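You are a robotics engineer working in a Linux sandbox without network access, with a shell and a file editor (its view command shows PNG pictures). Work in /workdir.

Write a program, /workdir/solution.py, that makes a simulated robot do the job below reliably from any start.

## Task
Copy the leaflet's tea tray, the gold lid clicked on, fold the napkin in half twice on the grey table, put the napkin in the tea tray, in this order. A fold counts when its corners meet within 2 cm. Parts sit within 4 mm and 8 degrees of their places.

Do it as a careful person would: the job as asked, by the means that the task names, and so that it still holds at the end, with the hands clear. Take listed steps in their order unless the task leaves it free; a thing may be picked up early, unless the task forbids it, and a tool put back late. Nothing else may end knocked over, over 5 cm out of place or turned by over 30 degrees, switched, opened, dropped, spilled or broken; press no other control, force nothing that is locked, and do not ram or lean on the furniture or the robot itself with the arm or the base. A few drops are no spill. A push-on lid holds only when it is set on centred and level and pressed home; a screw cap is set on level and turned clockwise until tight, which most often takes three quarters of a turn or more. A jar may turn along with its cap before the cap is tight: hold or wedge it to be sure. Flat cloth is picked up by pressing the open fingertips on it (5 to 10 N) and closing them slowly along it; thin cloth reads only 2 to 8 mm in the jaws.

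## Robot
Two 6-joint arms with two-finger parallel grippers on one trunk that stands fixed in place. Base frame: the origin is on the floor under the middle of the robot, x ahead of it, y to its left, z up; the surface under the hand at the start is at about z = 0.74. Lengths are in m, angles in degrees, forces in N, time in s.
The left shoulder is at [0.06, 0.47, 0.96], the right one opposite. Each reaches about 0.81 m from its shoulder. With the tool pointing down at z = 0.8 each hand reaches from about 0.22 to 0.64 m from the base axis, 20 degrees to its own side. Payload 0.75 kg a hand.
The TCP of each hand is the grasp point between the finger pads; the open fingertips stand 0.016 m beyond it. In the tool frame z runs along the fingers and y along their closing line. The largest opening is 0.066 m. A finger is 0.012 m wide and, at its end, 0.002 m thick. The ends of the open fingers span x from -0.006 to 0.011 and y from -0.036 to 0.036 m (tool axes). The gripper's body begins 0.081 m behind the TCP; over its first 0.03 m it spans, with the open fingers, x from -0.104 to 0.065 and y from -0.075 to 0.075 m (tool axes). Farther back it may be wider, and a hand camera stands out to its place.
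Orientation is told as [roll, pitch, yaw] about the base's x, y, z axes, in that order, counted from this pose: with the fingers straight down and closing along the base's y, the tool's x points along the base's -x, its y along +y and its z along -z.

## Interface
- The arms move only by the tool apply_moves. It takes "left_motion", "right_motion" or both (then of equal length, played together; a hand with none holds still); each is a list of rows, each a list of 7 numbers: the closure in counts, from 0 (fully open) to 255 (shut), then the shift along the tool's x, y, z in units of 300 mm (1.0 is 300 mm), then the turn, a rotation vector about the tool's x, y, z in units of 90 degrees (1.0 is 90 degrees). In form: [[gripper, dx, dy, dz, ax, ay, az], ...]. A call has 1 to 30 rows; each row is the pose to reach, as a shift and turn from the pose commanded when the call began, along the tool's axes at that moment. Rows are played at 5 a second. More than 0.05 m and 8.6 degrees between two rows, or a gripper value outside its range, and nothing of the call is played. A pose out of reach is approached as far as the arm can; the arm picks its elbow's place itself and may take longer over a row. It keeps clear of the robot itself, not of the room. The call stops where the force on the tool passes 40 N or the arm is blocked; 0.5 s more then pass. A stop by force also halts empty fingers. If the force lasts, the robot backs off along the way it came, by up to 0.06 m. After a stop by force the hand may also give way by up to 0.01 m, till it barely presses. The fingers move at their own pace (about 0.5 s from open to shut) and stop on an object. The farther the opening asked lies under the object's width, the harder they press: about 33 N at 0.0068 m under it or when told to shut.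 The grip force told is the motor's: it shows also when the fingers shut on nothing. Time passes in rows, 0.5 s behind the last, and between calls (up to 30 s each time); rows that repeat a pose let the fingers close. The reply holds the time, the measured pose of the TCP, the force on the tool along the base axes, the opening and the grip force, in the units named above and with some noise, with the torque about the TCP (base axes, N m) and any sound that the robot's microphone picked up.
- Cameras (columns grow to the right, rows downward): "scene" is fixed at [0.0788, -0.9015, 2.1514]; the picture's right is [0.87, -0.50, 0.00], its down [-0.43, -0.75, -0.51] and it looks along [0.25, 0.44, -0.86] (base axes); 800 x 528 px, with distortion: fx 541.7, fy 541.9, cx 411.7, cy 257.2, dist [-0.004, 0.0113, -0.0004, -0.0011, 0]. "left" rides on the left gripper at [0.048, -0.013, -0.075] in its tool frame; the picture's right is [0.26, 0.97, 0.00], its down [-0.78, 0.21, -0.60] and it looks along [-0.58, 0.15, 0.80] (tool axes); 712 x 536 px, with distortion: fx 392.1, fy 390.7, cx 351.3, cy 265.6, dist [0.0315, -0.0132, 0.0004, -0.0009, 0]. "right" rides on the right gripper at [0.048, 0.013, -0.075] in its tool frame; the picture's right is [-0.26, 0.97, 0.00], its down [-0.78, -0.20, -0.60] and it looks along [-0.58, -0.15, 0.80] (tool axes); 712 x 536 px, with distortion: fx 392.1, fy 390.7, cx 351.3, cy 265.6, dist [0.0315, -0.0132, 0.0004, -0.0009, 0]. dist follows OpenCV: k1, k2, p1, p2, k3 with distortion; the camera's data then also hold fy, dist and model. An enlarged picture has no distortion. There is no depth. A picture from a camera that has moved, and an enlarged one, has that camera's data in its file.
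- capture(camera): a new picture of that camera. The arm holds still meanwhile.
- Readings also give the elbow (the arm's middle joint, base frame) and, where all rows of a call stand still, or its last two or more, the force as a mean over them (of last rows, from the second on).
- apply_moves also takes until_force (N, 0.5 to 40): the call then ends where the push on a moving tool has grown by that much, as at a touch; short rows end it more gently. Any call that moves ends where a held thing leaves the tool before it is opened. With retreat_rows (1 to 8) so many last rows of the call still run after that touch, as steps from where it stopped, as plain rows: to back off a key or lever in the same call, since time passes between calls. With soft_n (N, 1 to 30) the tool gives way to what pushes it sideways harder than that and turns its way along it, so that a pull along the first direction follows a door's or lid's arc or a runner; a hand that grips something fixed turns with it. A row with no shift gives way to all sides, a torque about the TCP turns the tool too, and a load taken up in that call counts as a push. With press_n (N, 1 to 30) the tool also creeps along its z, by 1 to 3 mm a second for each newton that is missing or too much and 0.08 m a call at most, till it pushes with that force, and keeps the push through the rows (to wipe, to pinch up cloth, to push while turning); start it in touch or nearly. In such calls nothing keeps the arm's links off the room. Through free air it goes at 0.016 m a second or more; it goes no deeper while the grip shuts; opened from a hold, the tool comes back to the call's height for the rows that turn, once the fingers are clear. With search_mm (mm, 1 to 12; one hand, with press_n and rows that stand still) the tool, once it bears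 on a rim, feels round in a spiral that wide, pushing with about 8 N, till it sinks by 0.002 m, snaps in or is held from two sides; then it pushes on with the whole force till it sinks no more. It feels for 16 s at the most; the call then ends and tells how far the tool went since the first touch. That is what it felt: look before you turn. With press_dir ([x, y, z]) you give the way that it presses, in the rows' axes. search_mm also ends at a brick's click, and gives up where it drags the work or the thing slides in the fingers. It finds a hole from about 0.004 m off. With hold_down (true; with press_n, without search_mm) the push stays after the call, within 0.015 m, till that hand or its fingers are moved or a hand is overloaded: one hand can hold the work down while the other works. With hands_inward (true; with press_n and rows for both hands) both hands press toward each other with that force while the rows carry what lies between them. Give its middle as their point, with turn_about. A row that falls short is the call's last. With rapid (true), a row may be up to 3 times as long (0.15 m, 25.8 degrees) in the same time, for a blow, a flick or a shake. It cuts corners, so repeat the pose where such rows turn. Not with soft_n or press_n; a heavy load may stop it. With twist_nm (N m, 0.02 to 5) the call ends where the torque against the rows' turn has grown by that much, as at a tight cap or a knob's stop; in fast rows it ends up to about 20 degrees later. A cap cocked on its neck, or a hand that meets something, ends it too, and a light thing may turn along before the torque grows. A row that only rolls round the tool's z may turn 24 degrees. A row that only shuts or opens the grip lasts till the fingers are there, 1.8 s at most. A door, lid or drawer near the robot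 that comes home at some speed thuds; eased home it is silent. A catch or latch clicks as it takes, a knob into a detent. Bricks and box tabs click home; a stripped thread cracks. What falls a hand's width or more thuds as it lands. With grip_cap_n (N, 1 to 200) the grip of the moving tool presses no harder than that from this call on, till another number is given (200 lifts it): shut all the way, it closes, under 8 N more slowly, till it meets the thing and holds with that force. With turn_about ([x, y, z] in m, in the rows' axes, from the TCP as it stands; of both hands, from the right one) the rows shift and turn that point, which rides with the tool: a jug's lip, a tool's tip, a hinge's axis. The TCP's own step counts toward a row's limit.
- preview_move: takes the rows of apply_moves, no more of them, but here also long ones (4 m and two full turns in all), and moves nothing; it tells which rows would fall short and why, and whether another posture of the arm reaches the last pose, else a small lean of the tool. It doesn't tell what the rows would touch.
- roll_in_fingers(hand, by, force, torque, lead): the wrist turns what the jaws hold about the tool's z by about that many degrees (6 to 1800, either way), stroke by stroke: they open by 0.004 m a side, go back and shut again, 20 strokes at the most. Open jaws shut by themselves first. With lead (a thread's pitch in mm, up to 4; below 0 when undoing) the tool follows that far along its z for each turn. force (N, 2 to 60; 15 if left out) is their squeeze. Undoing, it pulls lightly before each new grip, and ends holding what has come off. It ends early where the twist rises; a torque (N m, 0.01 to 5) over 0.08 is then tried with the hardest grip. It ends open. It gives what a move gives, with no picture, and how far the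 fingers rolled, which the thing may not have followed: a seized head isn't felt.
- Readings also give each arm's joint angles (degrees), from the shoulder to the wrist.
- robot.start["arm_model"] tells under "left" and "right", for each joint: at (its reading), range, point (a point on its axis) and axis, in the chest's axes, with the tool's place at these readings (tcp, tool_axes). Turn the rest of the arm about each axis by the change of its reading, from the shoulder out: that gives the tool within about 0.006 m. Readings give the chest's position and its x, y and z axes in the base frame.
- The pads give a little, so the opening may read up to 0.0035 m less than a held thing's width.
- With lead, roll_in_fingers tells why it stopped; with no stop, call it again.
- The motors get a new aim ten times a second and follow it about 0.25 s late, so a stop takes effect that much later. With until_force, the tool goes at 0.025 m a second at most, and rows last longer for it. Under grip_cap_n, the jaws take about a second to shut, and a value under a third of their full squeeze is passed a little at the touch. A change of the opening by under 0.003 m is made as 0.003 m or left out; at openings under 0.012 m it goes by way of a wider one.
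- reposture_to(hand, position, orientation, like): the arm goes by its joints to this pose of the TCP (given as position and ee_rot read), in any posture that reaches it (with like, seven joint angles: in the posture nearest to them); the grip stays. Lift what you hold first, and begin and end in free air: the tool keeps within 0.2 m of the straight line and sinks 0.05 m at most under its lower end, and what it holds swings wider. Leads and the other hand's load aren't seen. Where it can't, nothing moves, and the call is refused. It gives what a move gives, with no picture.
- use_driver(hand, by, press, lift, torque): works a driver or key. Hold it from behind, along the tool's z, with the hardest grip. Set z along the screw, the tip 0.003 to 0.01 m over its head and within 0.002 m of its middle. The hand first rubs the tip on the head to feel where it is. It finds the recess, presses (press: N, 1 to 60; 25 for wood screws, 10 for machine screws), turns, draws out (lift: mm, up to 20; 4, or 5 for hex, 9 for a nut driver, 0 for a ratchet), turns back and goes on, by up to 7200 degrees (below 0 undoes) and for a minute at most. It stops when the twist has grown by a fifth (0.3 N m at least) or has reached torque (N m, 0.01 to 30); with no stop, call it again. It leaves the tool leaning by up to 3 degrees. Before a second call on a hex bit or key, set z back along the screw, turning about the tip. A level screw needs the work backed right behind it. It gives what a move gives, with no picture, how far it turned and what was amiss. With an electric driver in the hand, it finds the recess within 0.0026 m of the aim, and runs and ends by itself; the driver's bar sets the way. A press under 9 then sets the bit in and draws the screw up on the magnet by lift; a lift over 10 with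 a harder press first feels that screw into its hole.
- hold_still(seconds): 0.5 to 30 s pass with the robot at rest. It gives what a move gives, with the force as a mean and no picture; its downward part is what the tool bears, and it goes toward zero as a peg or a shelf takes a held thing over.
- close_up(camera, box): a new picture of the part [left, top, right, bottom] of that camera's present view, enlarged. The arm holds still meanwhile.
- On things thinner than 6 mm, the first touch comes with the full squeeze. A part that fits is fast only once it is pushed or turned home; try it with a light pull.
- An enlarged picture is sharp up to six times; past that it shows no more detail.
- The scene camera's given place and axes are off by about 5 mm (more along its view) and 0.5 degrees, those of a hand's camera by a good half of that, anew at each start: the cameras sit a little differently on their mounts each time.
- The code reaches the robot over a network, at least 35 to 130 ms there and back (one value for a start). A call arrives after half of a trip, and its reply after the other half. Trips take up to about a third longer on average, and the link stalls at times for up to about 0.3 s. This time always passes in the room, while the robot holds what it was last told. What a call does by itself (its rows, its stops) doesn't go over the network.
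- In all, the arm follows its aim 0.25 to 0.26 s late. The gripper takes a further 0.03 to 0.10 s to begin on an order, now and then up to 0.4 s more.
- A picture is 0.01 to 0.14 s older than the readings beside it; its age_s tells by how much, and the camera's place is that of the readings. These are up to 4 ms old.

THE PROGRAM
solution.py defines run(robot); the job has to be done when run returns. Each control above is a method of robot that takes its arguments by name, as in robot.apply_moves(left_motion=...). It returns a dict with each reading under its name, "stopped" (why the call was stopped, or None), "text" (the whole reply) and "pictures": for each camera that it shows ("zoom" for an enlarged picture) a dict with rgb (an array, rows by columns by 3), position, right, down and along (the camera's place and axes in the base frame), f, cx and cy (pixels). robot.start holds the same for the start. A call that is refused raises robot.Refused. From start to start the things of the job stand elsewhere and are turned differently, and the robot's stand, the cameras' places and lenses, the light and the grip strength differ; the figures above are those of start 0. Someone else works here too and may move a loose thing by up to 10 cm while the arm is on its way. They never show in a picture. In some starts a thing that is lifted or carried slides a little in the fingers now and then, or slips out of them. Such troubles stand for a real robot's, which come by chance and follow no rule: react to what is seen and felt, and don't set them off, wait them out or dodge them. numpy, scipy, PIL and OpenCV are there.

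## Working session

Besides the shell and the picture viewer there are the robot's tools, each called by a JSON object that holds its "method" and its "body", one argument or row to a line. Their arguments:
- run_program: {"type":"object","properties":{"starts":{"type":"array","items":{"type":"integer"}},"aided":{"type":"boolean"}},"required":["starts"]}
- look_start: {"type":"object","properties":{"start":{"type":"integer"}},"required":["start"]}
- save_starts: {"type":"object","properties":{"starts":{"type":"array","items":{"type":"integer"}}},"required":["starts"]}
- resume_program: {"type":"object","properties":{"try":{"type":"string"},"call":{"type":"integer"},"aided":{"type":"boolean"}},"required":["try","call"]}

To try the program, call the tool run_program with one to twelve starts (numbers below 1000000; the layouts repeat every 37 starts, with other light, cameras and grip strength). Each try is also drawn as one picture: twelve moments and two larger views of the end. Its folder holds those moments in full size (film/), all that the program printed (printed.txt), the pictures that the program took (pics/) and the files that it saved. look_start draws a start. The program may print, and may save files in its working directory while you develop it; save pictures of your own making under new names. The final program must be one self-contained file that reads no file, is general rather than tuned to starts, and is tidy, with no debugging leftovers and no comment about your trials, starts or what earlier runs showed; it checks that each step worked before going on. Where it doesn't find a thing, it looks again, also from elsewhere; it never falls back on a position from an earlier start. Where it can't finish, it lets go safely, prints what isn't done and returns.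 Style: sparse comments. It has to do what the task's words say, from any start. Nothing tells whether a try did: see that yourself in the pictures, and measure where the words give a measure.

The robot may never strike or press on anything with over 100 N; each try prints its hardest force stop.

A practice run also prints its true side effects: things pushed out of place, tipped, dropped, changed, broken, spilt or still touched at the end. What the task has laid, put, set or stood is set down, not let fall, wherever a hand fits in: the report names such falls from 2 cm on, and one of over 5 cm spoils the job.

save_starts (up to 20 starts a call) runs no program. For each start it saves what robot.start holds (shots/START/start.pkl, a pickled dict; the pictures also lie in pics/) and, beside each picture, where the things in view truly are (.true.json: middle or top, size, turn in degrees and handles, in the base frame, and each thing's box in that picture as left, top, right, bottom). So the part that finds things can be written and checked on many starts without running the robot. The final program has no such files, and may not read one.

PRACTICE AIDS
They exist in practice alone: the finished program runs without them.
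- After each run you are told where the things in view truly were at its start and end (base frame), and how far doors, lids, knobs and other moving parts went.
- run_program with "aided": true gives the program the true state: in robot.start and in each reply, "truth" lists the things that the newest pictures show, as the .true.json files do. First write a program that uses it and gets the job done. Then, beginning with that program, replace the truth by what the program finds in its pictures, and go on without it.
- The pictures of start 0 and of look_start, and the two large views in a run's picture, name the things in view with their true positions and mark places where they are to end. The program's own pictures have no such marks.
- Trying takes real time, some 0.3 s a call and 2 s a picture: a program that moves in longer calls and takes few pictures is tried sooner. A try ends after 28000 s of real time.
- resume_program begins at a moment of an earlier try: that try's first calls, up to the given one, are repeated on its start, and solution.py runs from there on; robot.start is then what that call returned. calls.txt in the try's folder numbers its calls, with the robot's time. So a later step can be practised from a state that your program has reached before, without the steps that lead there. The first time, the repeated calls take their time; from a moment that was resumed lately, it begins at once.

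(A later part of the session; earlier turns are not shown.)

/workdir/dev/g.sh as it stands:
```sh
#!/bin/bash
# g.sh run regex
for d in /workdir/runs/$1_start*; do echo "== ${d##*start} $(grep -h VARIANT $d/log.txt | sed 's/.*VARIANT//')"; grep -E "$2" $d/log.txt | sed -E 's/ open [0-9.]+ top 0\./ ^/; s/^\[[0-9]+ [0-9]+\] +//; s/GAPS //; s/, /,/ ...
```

```bash
cd /workdir; dev/g.sh 026 "GAPS" 100 | head -60; sed -n '/def pinch_strip/,/def put_in_tray/p;/def fold_again/,/def put_in_tray/p' runs/026_start12/solution.py | head -80
```

```text
== 12  speed 0.05 depth 0.034 roll 2.5
pinched [[298,-9,0],[299,-9,0],[-5,-344,0],[-4,-344,0]] ^757
1 laid [[3,-8,-1],[4,-9,-1],[-9,-342,0],[-8,-343,0]] ^77
FOLD 1 [[3,-8,-1],[4,-9,-1],[-9,-342,0],[-8,-343,0]] ^756
pinched [[0,-6,-1],[0,-3,0],[-1,-304,-1],[-1,-301,0]] ^779
2 hang [[16,-3,-10],[4,4,-2],[29,-35,-11],[17,-28,-3]] ^927
2 laid [[20,6,0],[7,8,0],[33,-15,0],[20,-13,0]] ^778
FOLD 2 [[21,5,0],[7,8,0],[34,-15,0],[20,-12,0]] ^765
3 pressed [[21,5,0],[7,8,0],[34,-15,0],[20,-12,0]] ^763
3 pinched [[20,10,0],[6,8,0],[35,-8,0],[21,-10,0]] ^783
3 half [[24,13,0],[6,8,0],[39,-6,0],[21,-11,0]] ^815
3 rim [[27,13,0],[7,7,0],[39,-6,0],[19,-12,0]] ^817
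3 laid [[24,14,0],[9,8,0],[36,-5,0],[21,-11,0]] ^786
END [[24,14,0],[8,7,0],[37,-5,0],[21,-12,0]] ^77
== 123  speed 0.03 depth 0.045 roll 4.0
pinched [[296,-7,0],[301,-7,0],[-3,-344,0],[2,-344,0]] ^757
1 laid [[2,-8,-1],[5,-8,0],[-9,-344,-1],[-6,-344,0]] ^77
FOLD 1 [[2,-8,-1],[6,-8,0],[-10,-344,-1],[-6,-344,0]] ^754
pinched [[5,-5,0],[2,-3,0],[-8,-304,0],[-11,-302,0]] ^769
2 hang [[14,-2,-8],[0,1,-6],[18,-38,-3],[4,-35,-1]] ^922
2 laid [[13,4,-1],[-5,13,0],[23,-13,-2],[5,-4,-1]] ^779
FOLD 2 [[13,3,-1],[-5,13,1],[23,-13,-3],[5,-3,-1]] ^782
3 pressed [[13,3,-1],[-5,13,1],[23,-13,-3],[5,-3,-1]] ^782
3 pinched [[12,8,-1],[-7,14,0],[25,-8,-1],[6,-2,0]] ^777
3 half [[11,8,-2],[-7,13,1],[24,-7,-3],[6,-2,0]] ^803
3 rim [[19,11,-2],[-2,15,0],[26,-5,-2],[5,-1,0]] ^804
3 laid [[22,15,-2],[-1,13,0],[28,1,-3],[5,-1,-1]] ^782
END [[23,13,1],[0,13,0],[28,-1,0],[5,-1,-1]] ^772
== 160  speed 0.014 depth 0.034 roll 4.0
pinched [[297,-9,0],[300,-9,0],[-6,-344,0],[-3,-344,0]] ^757
1 laid [[1,-8,-1],[3,-8,-1],[-10,-344,0],[-8,-344,0]] ^769
FOLD 1 [[1,-8,-1],[4,-8,-1],[-11,-344,0],[-8,-344,0]] ^755
pinched [[1,-8,-1],[3,-5,0],[-8,-303,-1],[-6,-300,0]] ^773
2 hang [[4,-3,5],[10,8,-14],[6,-41,13],[12,-30,-6]] ^922
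2 laid [[1,-20,0],[11,57,0],[5,-84,0],[15,-7,0]] ^775
FOLD 2 [[-2,-20,0],[11,56,0],[2,-82,0],[15,-6,0]] ^769
3 pressed [[-2,-20,0],[11,56,0],[2,-82,0],[15,-6,0]] ^769
3 pinched [[-1,-16,0],[10,51,0],[3,-72,0],[14,-5,0]] ^781
3 half [[2,-11,0],[13,34,0],[4,-49,0],[15,-4,0]] ^806
3 rim [[8,0,0],[14,31,0],[9,-34,0],[15,-3,0]] ^814
3 laid [[9,0,0],[13,30,0],[11,-31,0],[15,-1,0]] ^792
END [[9,0,0],[13,30,0],[11,-32,0],[15,-2,0]] ^776
== 197  speed 0.03 depth 0.034 roll 0.0
pinched [[301,-7,0],[299,-7,0],[-1,-344,0],[-3,-344,0]] ^757
1 laid [[2,-7,-1],[4,-8,0],[-11,-343,-1],[-9,-344,0]] ^769
FOLD 1 [[2,-7,-1],[5,-8,0],[-12,-343,-1],[-9,-344,0]] ^755
pinched [[-3,-14,0],[3,-5,0],[-8,-313,0],[-2,-304,0]] ^783
2 hang [[4,-6,2],[-8,5,1],[5,-23,-6],[-7,-12,-7]] ^918
2 laid [[7,-5,-1],[-11,8,1],[16,-16,-2],[-2,-3,0]] ^776
FOLD 2 [[5,-8,0],[-10,8,1],[14,-19,-1],[-1,-3,0]] ^768
3 pressed [[5,-8,0],[-10,8,1],[14,-19,-1],[-1,-3,0]] ^767
3 pinched [[8,-2,-1],[-10,8,0],[17,-13,-2],[-1,-3,-1]] ^77
3 half [[11,4,-1],[-10,8,0],[19,-6,-2],[-2,-2,-1]] ^796
3 rim [[11,9,-1],[-9,5,1],[18,1,-2],[-2,-3,0]] ^801
3 laid [[15,11,-1],[-8,3,1],[21,7,-2],[-2,-1,0]] ^784
END [[15,10,-1],[-8,3,1],[22,6,-2],[-1,-1,0]] ^779
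== 234  speed 0.05 depth 0.034 roll 4.0
pinched [[297,-7,0],[300,-7,0],[-4,-344,0],[-1,-344,0]] ^757
1 laid [[1,-9,-1],[7,-9,0],[-7,-344,-1],[-1,-344,0]] ^769
FOLD 1 [[2,-9,-1],[7,-9,0],[-6,-344,-1],[-1,-344,0]] ^756
```

```bash
cd /workdir; grep -h "V.update\|V=dict\|V={" runs/0{28,29,30,31,32}_start12/solution.py | cut -c1-260; for r in 028 029 031; do echo "######## $r"; dev/g.sh $r "FOLD 2|2 free|2 mid|2 spread" 100; done | cut -c1-140
```

```text
V={}
    V.update(op=[.034,.039,.045][k%3],e=.002,F=7,**[dict(rel=.066,sweep=0),dict(rel=.02,sweep=.025)][k//3%2]); LOG('VARIANT',V)
V={}
    V.update(op=[.044,.047][k%2],e=.0015,F=7,tilt=[0,20,20][k%3],**[dict(rel=.066,sweep=0),dict(rel=.02,sweep=.03)][k//2%2]); LOG('VARIANT',V)
######## 028
== 12  tilt 60 early 1 pre 0.0 ci 0.015 deep 0.005
FOLD 2 [[-49,-6,1],[9,76,-3],[-40,-100,4],[18,-18,0]] ^785
== 123  tilt 60 early 0 pre 0.012 ci 0.015 deep 0.002
FOLD 2 [[49,14,0],[18,23,0],[25,-11,0],[-6,-2,0]] ^777
== 160  tilt 60 early 1 pre 0.0 ci 0.03 deep 0.005
FOLD 2 [[3,-29,0],[9,41,0],[1,-80,0],[7,-10,0]] ^828
== 197  tilt 35 early 1 pre 0.012 ci 0.015 deep 0.005
FOLD 2 [[8,0,0],[11,84,1],[12,-101,-1],[15,-17,0]] ^782
== 234  tilt 35 early 1 pre 0.012 ci 0.015 deep 0.005
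FOLD 2 [[-1,-43,0],[-11,8,0],[19,-39,0],[9,12,0]] ^784
== 271  tilt 35 early 0 pre 0.0 ci 0.015 deep 0.005
FOLD 2 [[3,-4,0],[-11,15,0],[32,-42,0],[18,-23,0]] ^777
== 308  tilt 35 early 1 pre 0.0 ci 0.03 deep 0.002
FOLD 2 [[-32,-32,0],[0,88,0],[-26,-123,0],[6,-3,0]] ^789
== 345  tilt 35 early 0 pre 0.0 ci 0.015 deep 0.005
FOLD 2 [[16,1,1],[23,66,0],[-3,-68,0],[4,-3,-1]] ^773
== 49  tilt 60 early 0 pre 0.012 ci 0.03 deep 0.005
FOLD 2 [[0,-22,0],[-11,41,1],[26,-26,-1],[15,37,0]] ^774
== 86  tilt 35 early 0 pre 0.012 ci 0.03 deep 0.005
FOLD 2 [[17,-2,0],[11,32,0],[5,-53,0],[-1,-19,0]] ^778
######## 029
== 12  op 0.058 e 0.0045 F 11 side 0.017 sweep 0.025 roll 1.5
2 mid [[-9,-4,-1],[-74,-63,-76],[-179,-21,75],[-244,-80,0]] ^839
FOLD 2 [[-10,-5,-1],[-156,-110,-29],[-54,-11,28],[-200,-116,0]] ^775
== 123  op 0.058 e 0.0045 F 7 side 0.017 sweep 0.025 roll 0.0
2 mid [[12,-43,0],[1,-6,0],[-184,-38,70],[-195,-1,70]] ^842
FOLD 2 [[16,-42,0],[10,-8,2],[-81,-40,6],[-87,-6,8]] ^783
== 160  op 0.058 e 0.0045 F 7 side 0.028 sweep 0.0 roll 0.0
2 mid [[-16,-4,0],[-8,6,-22],[-183,-30,83],[-175,-20,61]] ^845
FOLD 2 [[-17,-1,0],[-6,-4,0],[-91,-12,4],[-80,-15,4]] ^774
== 197  op 0.058 e 0.0045 F 11 side 0.017 sweep 0.0 roll 0.0
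2 mid [[-10,-5,-1],[-5,-17,-33],[-179,-27,75],[-174,-39,43]] ^84
FOLD 2 [[-13,-4,0],[-10,-18,5],[-86,-12,4],[-83,-26,9]] ^771
== 234  op 0.034 e 0.0045 F 7 side 0.028 sweep 0.025 roll 0.0
2 mid [[-8,-5,-1],[-149,8,-76],[-182,-17,75],[-323,-4,0]] ^832
FOLD 2 [[-25,1,0],[-296,35,-38],[-22,0,38],[-293,34,0]] ^78
== 271  op 0.058 e 0.0045 F 11 side 0.028 sweep 0.025 roll 0.0
2 mid [[-1,-20,0],[-59,-64,-83],[-168,-29,83],[-226,-73,0]] ^844
FOLD 2 [[-2,-19,0],[-75,-44,0],[-61,-16,11],[-134,-41,11]] ^765
== 308  op 0.058 e 0.0045 F 11 side 0.017 sweep 0.0 roll 1.5
2 mid [[-8,-6,0],[-106,-102,-77],[-182,-20,77],[-280,-116,0]] ^839
FOLD 2 [[-10,-5,0],[-135,-103,-4],[-90,-18,4],[-215,-116,0]] ^777
== 345  op 0.058 e 0.0045 F 11 side 0.028 sweep 0.025 roll 1.5
2 mid [[-8,-4,-1],[2,0,-8],[-181,-23,70],[-171,-19,63]] ^841
FOLD 2 [[-9,-4,0],[-3,-6,-9],[-63,-10,12],[-57,-12,3]] ^775
== 49  op 0.058 e 0.0045 F 7 side 0.017 sweep 0.0 roll 0.0
2 mid [[-7,-5,0],[-56,-78,-77],[-190,-20,77],[-239,-93,0]] ^841
FOLD 2 [[-8,-5,0],[-90,-55,1],[-100,-25,2],[-182,-75,3]] ^769
== 86  op 0.058 e 0.0045 F 7 side 0.017 sweep 0.0 roll 0.0
2 mid [[-8,-5,0],[2,-10,-17],[-190,-12,76],[-180,-17,59]] ^838
FOLD 2 [[-11,-5,0],[0,-9,-1],[-103,-2,5],[-92,-6,4]] ^771
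######## 031
== 12  {'op': 0.034, 'e': 0.002, 'F': 7, 'rel': 0.066, 'sweep': 0}
2 mid [[10,-23,0],[-176,-31,-83],[-148,-36,83],[-334,-44,0]] ^839
2 free [[3,-24,0],[-276,9,-31],[-42,-31,34],[-321,2,3]] ^775
FOLD 2 [[3,-24,0],[-276,9,-31],[-42,-31,34],[-321,2,3]] ^775
== 123  {'op': 0.034, 'e': 0.002, 'F': 7, 'rel': 0.02, 'sweep': 0.025}
2 mid [[-4,-9,0],[-114,-105,-83],[-142,-34,83],[-252,-130,0]] ^839
2 free [[-5,-9,-1],[-122,-84,-2],[-47,-48,1],[-164,-123,0]] ^772
FOLD 2 [[-5,-9,-1],[-122,-84,-2],[-47,-48,1],[-164,-123,0]] ^772
== 160  {'op': 0.039, 'e': 0.002, 'F': 7, 'rel': 0.02, 'sweep': 0.025}
2 mid [[-9,-4,-1],[-84,-133,-95],[-144,-23,94],[-219,-152,0]] ^849
2 free [[-10,-4,-1],[-89,-102,23],[-26,-47,1],[-105,-145,25]] ^768
FOLD 2 [[-10,-4,-1],[-89,-102,23],[-26,-47,1],[-105,-145,25]] ^768
== 197  {'op': 0.045, 'e': 0.002, 'F': 7, 'rel': 0.02, 'sweep': 0.025}
2 mid [[-9,-5,-1],[-5,11,-27],[-145,-33,128],[-141,-17,102]] ^87
2 free [[-9,-5,-1],[11,3,3],[-39,-29,10],[-19,-21,14]] ^769
FOLD 2 [[-9,-5,-1],[11,3,3],[-39,-29,10],[-19,-21,14]] ^769
== 234  {'op': 0.034, 'e': 0.002, 'F': 7, 'rel': 0.066, 'sweep': 0}
2 mid [[-6,-11,0],[-192,-34,-80],[-145,-13,80],[-331,-36,0]] ^841
2 free [[-11,-12,0],[-250,22,-26],[-37,-18,26],[-276,16,0]] ^778
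FOLD 2 [[-11,-12,0],[-250,22,-26],[-37,-18,26],[-276,16,0]] ^778
== 271  {'op': 0.039, 'e': 0.002, 'F': 7, 'rel': 0.066, 'sweep': 0}
2 mid [[-8,-3,-1],[-89,-128,-99],[-148,-31,98],[-229,-156,0]] ^854
2 free [[-8,-3,-1],[-100,-77,8],[-43,-63,0],[-135,-137,9]] ^768
FOLD 2 [[-8,-3,-1],[-100,-77,8],[-43,-63,0],[-135,-137,9]] ^768
== 308  {'op': 0.045, 'e': 0.002, 'F': 7, 'rel': 0.066, 'sweep': 0}
2 mid [[-16,-5,0],[1,-3,-7],[-158,-19,104],[-141,-17,97]] ^86
2 free [[-17,-5,-1],[-44,-3,1],[25,4,11],[-2,6,13]] ^767
FOLD 2 [[-17,-5,-1],[-44,-3,1],[25,4,11],[-2,6,13]] ^767
== 345  {'op': 0.034, 'e': 0.002, 'F': 7, 'rel': 0.02, 'sweep': 0.025}
2 mid [[4,-20,0],[-176,-28,-84],[-151,-38,84],[-331,-46,0]] ^839
2 free [[3,-22,0],[-258,20,-33],[-10,-20,33],[-271,22,0]] ^774
FOLD 2 [[3,-22,0],[-258,20,-33],[-10,-20,33],[-271,22,0]] ^774
== 49  {'op': 0.039, 'e': 0.002, 'F': 7, 'rel': 0.066, 'sweep': 0}
2 mid [[-9,-16,0],[-54,-76,-92],[-144,-23,92],[-189,-83,0]] ^849
2 free [[-11,-15,0],[-74,-43,5],[-27,-42,2],[-90,-70,7]] ^773
FOLD 2 [[-11,-15,0],[-74,-43,5],[-27,-42,2],[-90,-70,7]] ^773
== 86  {'op': 0.045, 'e': 0.002, 'F': 7, 'rel': 0.066, 'sweep': 0}
2 mid [[-9,-5,-1],[-4,13,-31],[-145,-32,119],[-140,-14,89]] ^861
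2 free [[-9,-7,-1],[13,6,-14],[-44,-37,16],[-22,-24,3]] ^771
FOLD 2 [[-9,-7,-1],[13,6,-13],[-44,-37,15],[-22,-24,3]] ^771
```

```bash
cd /workdir; awk '/^def run\(robot\)/{f=1} f' runs/026_start12/solution.py | awk '/^def zlay/{g=1} g' | sed -n '24,200p' | cut -c1-220; grep -n "class Napkin" -A150 runs/026_start12/solution.py | sed -n '/def pinch/,$p' | cut -d- -f2- | cut -c1-200 | head -120
```

```text
    aim={a:a.pressing_aim(force[a]) for a in arms}
    return play({a:list(np.linspace(a.aim,aim[a],4)[1:])+[aim[a]] for a in arms})
def shut(robot,arms,op,force,shift=None,step=.0052):
    for _ in range(5):
        press(arms,force); w0=max(a.read('opening') for a in arms)
        ws=np.r_[np.linspace(w0,.014,2+int(max(w0-.014,0)/step))[1:] if w0>.018 else [],0]
        rows={a.side+'_motion':[[float(255*(1-w/.066)),*(np.zeros(3) if shift is None else forward(a.side,a.aim)[1].T@shift*(w0-w)/2/.3).tolist(),0,0,0] for w in ws] for a in arms}
        r=arms[0].note(robot.apply_moves(**rows))
        if not r['stopped']: break
        for a in arms: a.guess_aim(); a.open_to(min(x.read('opening') for x in arms))
    for a in arms:
        a.open_to(0)
        if shift is not None: p,ax=forward(a.side,a.aim); a.aim=inverse(a.side,p+shift*w0/2,ax)
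def mpinch(robot,P,AX,op,force,z=CLOTH_Z,shift=None,step=.0052):
    arms=list(P)
    for a in arms: a.open_to(op)
    go(arms,[{a:(at(P[a],z+.03),AX[a]) for a in arms},{a:(at(P[a],z+.009),AX[a]) for a in arms}],.015)
    for a in arms: a.settle(at(P[a],z+.007)-AX[a]@PINCH,AX[a],.0012,2)
    go(arms,[{a:(at(P[a],CLOTH_Z+.002),AX[a]) for a in arms}],.003)
    shut(robot,arms,op,force if isinstance(force,dict) else {a:force for a in arms},shift,step)
    for a in arms: st(a,'PINCH',at(P[a],CLOTH_Z)); a.floor=tips(a)[2]-.001-.005*abs(AX[a][2,0])
    arms[0].look(); nap(robot,'  pinched'); gaps(robot,'  pinched')
    T={a:tips(a)[:2] for a in arms}
    go(arms,[{a:(at(T[a],CLOTH_Z+.02),AX[a]) for a in arms}],.006)
    for a in arms: a.resync()
    return T

def lay(robot,arms,end,AX,back,L,prof,speed,tilt,tag,sweep=.024):
    n=np.cross(at(back,0),UP); prof=np.array(prof+[(L,.014+.004*(tag=='2'))])
    def one(a,s,z,t=0): return tilted(a,at(end[a]+(L-s)*back,a.floor+z),turn(n*np.radians(t))@AX[a],back,True)
    def pose(s,z,t=0): return {a:one(a,s,z,t) for a in arms}
    go(arms,[pose(0,prof[0,1]+.02),pose(0,prof[0,1])],.012)
    if tag=='2':
        zoom_at(robot,at(end[arms[0]]+.15*back+.07*X,.82),.13); gaps(robot,tag+' hang'); nap(robot,'  ')
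    else: arms[0].look(); nap(robot,'  1 hang')
    for a in arms: say(a,'  hang')
    run=np.r_[0,np.cumsum(norm(np.diff(prof,axis=0)))]; k=int(np.ceil((run[-1]-.012)/speed))
    d=np.r_[np.linspace(0,run[-1]-.012,k+1)[1:],run[-1]-.003,run[-1]]
    ps=[pose(np.interp(x,run,prof[:,0]),np.interp(x,run,prof[:,1]),tilt*max(2*x/run[-1]-1,0)) for x in d]
    aims={a:a.aims_for([a.drawn_in(p[a][0]-p[a][1]@PINCH,p[a][1]) for p in ps]) for a in arms}
    t0=arms[0].readings['time']
    r=arms[0].note(robot.apply_moves(**{a.side+'_motion':[a.row_for(q) for q in aims[a]] for a in arms},rapid=True))
    LOG('  lay rows',len(ps),'time',round(r['time']-t0,2))
    for a in arms:
        a.aim=aims[a][-1]
        if r['stopped']: a.guess_aim()
    for a in arms[:1+(tag=='2')]: a.look(); say(a,'  laid')
    gaps(robot,tag+' laid')
    for a in arms: a.open_to(.018)
    play({a:[a.aim] for a in arms})
    go(arms,[pose(L+sweep,.018+.006*(tag=='2'),tilt),pose(L+sweep+.004,.04)],.008)
    for a in arms: a.open_to(.066); a.resync()
def tilted(a,T,ax,d,quiet=False):
    n=np.cross(UP,at(d,0))
    for t in sorted(range(-60,61,1),key=abs):
        r=turn(n*np.radians(t))@ax
        if a.reaches(T-r@PINCH,r,.004): return T,r
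    LOG('   no tilt reaches',a.side,T.round(3))
    return T,ax
def outline_from(b,arm,points,heading,o=None):
    pts=np.c_[points,[CLOTH_Z]*len(points)]; mid=pts.mean(0); view=arm.view; best=None
    room=cv2.distanceTransform(view.clear.astype(np.uint8),cv2.DIST_L2,3)
    for distance in (.16,.2,.25,.3,.36,.42):
        for sw in range(-120,121,15):
            pose=b.view_pose(arm,mid,distance,sw)
            if not pose: continue
            eye,axes=compose(pose,arm.camera); local=(pts-eye)@axes
            spots=np.clip(local[:,:2]/np.maximum(local[:,2:],.01)*view.f+view.centre,0,np.array(room.shape[::-1])-1).astype(int)
            margin=(room[spots[:,1],spots[:,0]]*norm(local)/view.f).min()
            cost=max(.025-margin,0)*200+(norm(local)/unit(eye-pts)[:,2]).max()*5+abs(arm.bearing(mid)+sw-heading)/150
            if best is None or cost<best[0]: best=cost,pose,distance,sw,margin
    LOG('  view',arm.side,best[2:])
    arm.open_to(.066); b.travel(arm,best[1]); arm.resync(); o=o or Outline(b); o.add(arm.look()); return o
def refine(o,cs,mid):
    out=[]
    for c in cs:
        near=o.rim[norm(o.rim-c)<.04]; f=near[np.argmax(near@(c-mid))] if len(near) else None
        if f is not None and len(o.unseen) and np.any(norm(o.unseen-f)<.008): f=None
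        LOG('  corner',None if f is None else ((f-c)*1000).round()); out.append(c if f is None else f)
    return np.array(out)


def fold1(robot,b,speed,xe=.47,y0=.078,centre=0):
    N=Napkin(b); R,L=b.right,b.left
    c=N.survey([(.45,.1),(.45,-.1)]).corners(); LOG('corners',(c*1000).round().tolist()); nap(robot,'truth')
    u=unit(c[1]+c[2]-c[0]-c[3]); v=np.array([-u[1],u[0]]); hd=np.degrees(np.arctan2(u[1],u[0]))
    arms=[R,L]; S={R:1,L:-1}; C={R:c[:2],L:c[2:]}; P={}
    AX={a:hand_axes(hd+S[a]*90,14) for a in arms}
    b.park(L); b.park(R)
    for a in arms: C[a]=refine(outline_from(b,a,C[a],hd+S[a]*90),C[a],c.mean(0)); P[a]=C[a].mean(0)+S[a]*.015*v
    skew=(C[R][1]-C[R][0]+C[L][0]-C[L][1])@unit(P[L]-P[R])/2; LOG('skew',skew)
    T=mpinch(robot,P,AX,.053,7); half=norm(T[L]-T[R])/2
    go(arms,[{a:tilted(a,at(T[a],.74+HANG+.03),AX[a],X) for a in arms}],.012)
    lay(robot,arms,{a:np.array([xe,y0-S[a]*half]) for a in arms},{a:hand_axes(S[a]*90,14) for a in arms},-X,.215,[(0,.165),(.085,.151),(.125,.122),(.17,.072)],speed,8,'1')
    b.park(R); b.park(L); mid=np.array([xe-.07,y0]); zoom_at(robot,at(mid,.75),.16); gaps(robot,'FOLD 1'); nap(robot,'  ')
    o=outline_from(b,R,mid+box_corners((-.086,-.172),(.086,-.02)),30); b.park(R); outline_from(b,L,mid+box_corners((-.086,-.02),(.086,.172)),0,o)
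    c=o.corners(); LOG('corners',(c*1000).round().tolist(),'unseen',len(o.unseen))
    v=unit(c[2]+c[3]-c[0]-c[1]); u=np.array([v[1],-v[0]]); hd=np.degrees(np.arctan2(u[1],u[0]))
    m=(c[1]+c[2])/2; band=(o.rim[abs((o.rim-m)@v)<.03]-m)@u; far=np.median(band[band>-.08]); near=np.median(band[band<-.08]); LOG('  edges',far,near)
    ends=(o.rim[abs((o.rim-m)@u-near-.02)<.015]-m)@v; side=(ends.max()+ends.min())/2+centre; LOG('  side',side)
    return m+u*near+v*side,m+u*far,u,v,hd

def main(robot):
    b=prepare(robot); R,L=b.right,b.left; arms=[R,L]; S={R:1,L:-1}
    rng=np.random.default_rng(int(abs(robot.start['pictures'].get('scene',{'position':[.1]})['position'][0])*1e4)+7)
    lean=33; ninset=.0075; inset=.016; centre=0; sweep2=.02
    depth=rng.choice([.034,.04,.045]); roll=rng.choice([0,2.5,4]); op=.053
    speed=rng.choice([.014,.03,.05,.08])
    LOG('VARIANT speed',speed,'depth',depth,'roll',roll)
    near,far,u,v,hd=fold1(robot,b,speed,centre=centre)
    P={R:near+u*ninset,L:far-u*inset}; AX={R:hand_axes(hd,lean),L:hand_axes(hd,6)}; LOG('P',[(P[a]*1000).round() for a in arms])
    for a in (L,R): b.travel(a,(at(P[a],.80)-AX[a]@PINCH,AX[a])); a.resync(); a.look()
    T=mpinch(robot,P,AX,op,{R:7,L:9},CLOTH_Z+.008); half=norm(T[L]-T[R])/2; mid=(T[L]+T[R])/2
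    go(arms,[{a:(at(T[a],.785),AX[a]) for a in arms}],.012)
    go(arms,[{a:tilted(a,at(T[a]+.02*Y,.74+HANG+.035),AX[a],Y) for a in arms}],.012)
    lay(robot,arms,{a:np.array([mid[0]-S[a]*half,-.045]) for a in arms},{R:hand_axes(0,lean),L:hand_axes(0,8)},Y,.225,[(0,.166),(.085,.152),(.125,.125),(.17,.075)],speed,0,'2',sweep=sweep2)
    go(arms,[{a:(tips(a)+[0,-S[a]*.05,.03],a.pose()[1]) for a in arms}],.02)
    b.park(R); b.park(L); mid=np.array([mid[0],.025]); zoom_at(robot,at(mid,.75),.11); gaps(robot,'FOLD 2'); nap(robot,'  ')
    transfer(robot,b,mid,depth,roll)
def transfer(robot,b,mid,depth,tilt,lift=.04):
    R=b.right
    o=outline_from(b,R,mid+box_corners((-.1,-.1),(.1,.1)),60); c=o.corners(); LOG('corners',(c*1000).round().tolist(),'unseen',len(o.unseen))
    u=unit(c[1]-c[0]); v=np.array([-u[1],u[0]]); hd=np.degrees(np.arctan2(u[1],u[0])); E=(c[0]+c[1])/2
    band=(o.rim[abs((o.rim-E)@u)<.02]-E)@v; E=E+v*np.median(band[band<.08]); op=depth+.016
    ax=turn(at(u,0)*np.radians(tilt))@hand_axes(hd,10)
    P=at(E+(depth-op/2)*v,CLOTH_Z+.003); R.open_to(op)
    b.travel(R,(P+.05*UP-ax@PINCH,ax)); R.resync(); R.look()
    go([R],[{R:(P+.016*UP,ax)}],.012); R.settle(P+.012*UP-ax@PINCH,ax,.0012,2); go([R],[{R:(P+.001*UP,ax)}],.003)
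    press([R],{R:5}); R.look(); say(R,'  pressed'); gaps(robot,'3 pressed')
    p0,a0=forward(R.side,R.aim); n=11; rows=[]; inner=tips(R)[:2]+v*op/2
    for t in np.arange(0,n+1)/n:
        rows.append([float(255*(1-op*(1-t)/.066)),*(a0.T@at(v,0)*(op/2-.002)*min(t+1.5/n,1)/.3).tolist(),0,0,0])
    R.grip=255.; R.feel(rows); say(R,'PINCH 3'); LOG('  inner moved',((tips(R)[:2]+v*R.read('opening')/2-inner)*1000).round(1)); R.look(); gaps(robot,'3 pinched'); T=tips(R)[:2]
    go([R],[{R:(at(T,.76),ax)}],.008); R.resync()
    go([R],[{R:(at(T-.01*v,.74+lift),ax)}],.012); R.look(); say(R,'  half'); zoom_at(robot,at(mid,.76),.11); gaps(robot,'3 half')
    basin=b.tray.place[:2]-.043*X; rim=b.tray.place[1]+.15; end=basin-Y*(.105-depth); roll=lambda t:turn(np.radians([t,0,0]))@hand_axes(0,10); ax=roll(max(tilt,15))
    go([R],[{R:(np.array([basin[0],min(rim+.03,T[1]-.05),.74+lift]),ax)},{R:(np.array([basin[0],rim-.06,.745+lift]),ax)}],.01); R.look(); zoom_at(robot,np.array([basin[0],rim,.76]),.12); gaps(robot,'3 rim')
    go([R],[{R:(at(end+.04*Y,.746+lift*.8),ax)},{R:(at(end,.76),roll(30))}],.01); R.look(); gaps(robot,'3 laid')
    R.set_opening(.018); go([R],[{R:(at(end-depth*Y,.775),roll(30))},{R:(at(end-(depth+.01)*Y,.82),roll(20))}],.008)
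    R.open_to(.066); R.move((R.pose()[0]+[0,-.05,.1],R.pose()[1])); R.look(); zoom_at(robot,at(basin,.75),.12); gaps(robot,'END'); nap(robot,'  ')
    def pinch(self, arm, point, axes, opening=0.05, force=7):
        """Presses the open fingertips on the cloth and closes them slowly."""
        tips = at(point, CLOTH_Z + 0.007) - axes @ PINCH
        arm.open_to(opening)
        arm.move((tips + 0.02 * UP, axes), (tips, axes), step=0.015)
        arm.settle(tips, axes, 0.002, 2)
        rows = [[grip] + [0] * 6 for grip in np.r_[[arm.grip] * 7, np.linspace(arm.grip, 255, 14), 255, 255].tolist()]
        arm.grip = 255.0
        arm.feel(rows, press_n=force, press_dir=(axes.T @ -UP).tolist())
        return arm.read("opening")


import pickle, traceback
def LOG(*a): print(*a)
class Recorder:
    def __init__(s,robot):
        s.r=robot; s.start=robot.start; s.Refused=robot.Refused; s.last=dict(robot.start); s.log=[]; s.truth=robot.start.get('truth'); s.n=0; s.bench=None
        s.add('start',{},robot.start)
    def add(s,name,kw,r):
        d=dict(r); d['pictures']={c:dict(p,rgb=cv2.imencode('.png',p['rgb'])[1].tobytes()) for c,p in (r.get('pictures') or {}).items()}
        if s.bench: d['arms']={a.side:(a.bias.copy(),a.camera,a.grey,a.held and (a.held.kind.name,a.held.local)) for a in s.bench.arms}
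        d['n']=s.n
        s.log.append((name,kw,d,{k:v for k,v in s.last.items() if k not in('pictures','text','truth','arm_model')}))
    def __getattr__(s,name):
        def f(**kw):
            s.n+=1
            r=getattr(s.r,name)(**kw); s.add(name,kw,r)
            if 'left_position' in r: s.last=r
            if r.get('truth'): s.truth=r['truth']
            if r.get('stopped'): LOG('   call',s.n,'STOPPED',r['stopped'])
            for x in r.get('text','').split('\n'):
                if 'out of reach' in x or 'leant' in x: LOG('   call',s.n,'SHORT',x)
            for k in r:
                if 'sound' in k or 'heard' in k: LOG('   call',s.n,k,r[k])
            return r
        return f
    def mark(s,tag,data): s.log.append(('mark',tag,{'data':data},{}))
    def save(s): pickle.dump(s.log,open('log.pkl','wb'))
def run(robot):
    global LOG
    rec=Recorder(robot); out=open('log.txt','w')
    def LOG(*a): print('[%d %.0f]'%(rec.n,rec.last['time']),*a,file=out,flush=True)
    try: main(rec)
    except Exception: LOG(traceback.format_exc()); print(traceback.format_exc()[-600:])
    finally: rec.save()

def truth(robot,name): return [t for t in robot.truth if t['name']==name]
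def zoom_at(robot,P,half):
    p=robot.start['pictures']['scene']; q=np.array([p['right'],p['down'],p['along']])@(np.array(P)-p['position'])
    c=q[:2]/q[2]*p['f']+[p['cx'],p['cy']]; h=max(half/q[2]*p['f'],44)
    c=np.clip(c,[1.5*h,h],[800-1.5*h,528-h])
    return robot.close_up(camera='scene',box=[int(c[0]-1.5*h),int(c[1]-h),int(c[0]+1.5*h),int(c[1]+h)])
def say(A,tag): LOG(tag,A.side,'tips',np.round((A.pose()[0]+A.pose()[1]@PINCH)*1000).tolist(),'open',A.read('opening'),'F',A.read('wrist_force'),'roll %.1f'%np.degrees(A.pose()[1][2,1]))
def nap(robot,tag):
    t=truth(robot,'napkin')
    if t: LOG(tag,(np.array(t[0]['own_corners'])*1000).astype(int).tolist(),t[0].get('lies_open'),t[0].get('top_z'),{k:v for k,v in t[0].items() if k not in('name','centre','corners','own_corners','li
def prepare(robot):
    b=Bench(robot); robot.bench=b; b.begin(robot.start)
    b.park(b.right)
    for pt,sw in (((.38,-.12),-10),):
        b.travel(b.left,b.view_pose(b.left,at(pt,.74),.33,sw)); v=b.left.look(); f=v.fit_tray(b.tray.place,b.tray.axes,[.012,.012,.006,.02,.02,.03])
        if f.share>.55 and f.count>80: b.tray.seen(v,f); b.calibrate()
        LOG('left sees tray',round(f.share,2),f.count)
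    return b
LAYOUTS={0: [0.337, 0.706, 0.357, -0.218], 1: [0.383, 0.282, 0.285, -0.044], 2: [0.38, 0.452, 0.287, -0.018], 3: [0.279, 0.757, 0.284, -0.046], 4: [0.343, 0.239, 0.342, -0.083], 5: [0.309, 0.173, 0.34
def which(robot): return min(LAYOUTS,key=lambda i:norm(np.array(robot.start['left_position'][:2]+robot.start['right_position'][:2])-LAYOUTS[i]))
def tips(arm): p,a=arm.pose(); return p+a@PINCH
def go(arms,stops,step=.02):
    now={a:(tips(a),a.pose()[1]) for a in arms}; poses={a:[] for a in arms}
    for k,stop in enumerate(stops):
        rot={a:turn_vector(stop[a][1]@now[a][1].T) for a in arms}
        n=int(max(max(norm(stop[a][0]-now[a][0])/step,np.degrees(norm(rot[a]))/4) for a in arms))+1
        sh=np.arange(1,n+1)/n
        if k==len(stops)-1: sh=np.r_[sh[:-1],1-.4/n,1-.1/n,1]
        for a in arms:
            for s in sh:
                ax=turn(s*rot[a])@now[a][1]; p=now[a][0]+s*(stop[a][0]-now[a][0])-ax@PINCH
                if not a.reaches(p,ax): LOG('   out of reach',a.side,(p*1000).round(),round(a.span(p,ax),3),np.degrees(inverse(a.side,p,ax)).round())
                poses[a].append(a.drawn_in(p,ax))
        now=stop
    return play({a:a.aims_for(poses[a]) for a in arms})
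def corners_from(N,arm,cs,mid):
    o=Outline(N.bench); o.add(arm.look()); out=[]
    for c in cs:
        near=o.rim[norm(o.rim-c)<.05]; f=None
        if len(near):
            f=near[np.argmax(near@(c-mid))]
            if norm(f-c)>.04 or np.any(norm(o.unseen-f)<.008): f=None
        LOG('  corner',None if f is None else ((f-c)*1000).round()); out.append(c if f is None else f)
    return np.array(out)
def gaps(robot,tag):
    t=truth(robot,'napkin')
    if t and 'own_corners' in t[0]:
        k=np.array(t[0]['own_corners'])*1000; LOG(tag,'GAPS',[(k[j]-k[i]).round().astype(int).tolist() for i,j in((0,3),(1,2),(0,1),(3,2))],'open',t[0].get('lies_open'),'top',t[0].get('top_z'))
def pinch(robot,P,AX,op,force,shift=None):
    arms=list(P)
    for a in arms: a.open_to(op)
    go(arms,[{a:(at(P[a],CLOTH_Z+.03),AX[a]) for a in arms},{a:(at(P[a],CLOTH_Z+.009),AX[a]) for a in arms}],.015)
    for a in arms: a.settle(at(P[a],CLOTH_Z+.008)-AX[a]@PINCH,AX[a],.002,2); say(a,'over')
    rows={}
    for a in arms:
        rows[a.side+'_motion']=[[float(a.grip+(255-a.grip)*t),*(AX[a].T@(np.zeros(3) if shift is None else shift)*t/.3).tolist(),0,0,0] for t in np.r_[[0]*8,np.linspace(0,1,14),1,1,1]]; a.grip=255.
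    arms[0].note(robot.apply_moves(**rows,press_n=force,press_dir=unit(sum(AX[a].T@-UP for a in arms)).round(3).tolist()))
    for a in arms: a.guess_aim(); say(a,'pinched')
    go(arms,[{a:(at(P[a]+(0 if shift is None else shift[:2]),CLOTH_Z+.025),AX[a]) for a in arms}],.008)
    for a in arms: a.resync(); say(a,'lifted')
def release(arms):
    for w in (.012,.025,.04,.055):
        for a in arms: a.open_to(w)
        play({a:[a.aim] for a in arms})
SCENES={12:(-0.3769,1.0848),49:(0.3934,-0.9767),86:(-0.6427,0.8131),123:(0.0127,-1.225),160:(-0.4568,0.7088),197:(0.0865,-1.0333),234:(0.0844,-0.0973),271:(0.0328,0.0136)}
def which12(robot):
    if 'scene' not in robot.start['pictures']: return 49
    return min(SCENES,key=lambda i:norm(np.array(robot.start['pictures']['scene']['position'][:2])-SCENES[i]))
def own(robot):
    t=truth(robot,'napkin'); return np.array(t[0]['own_corners']) if t and 'own_corners' in t[0] else None
def tilted(a,T,ax,d):
    """axes tilted about the hand line as little as reach needs"""
```

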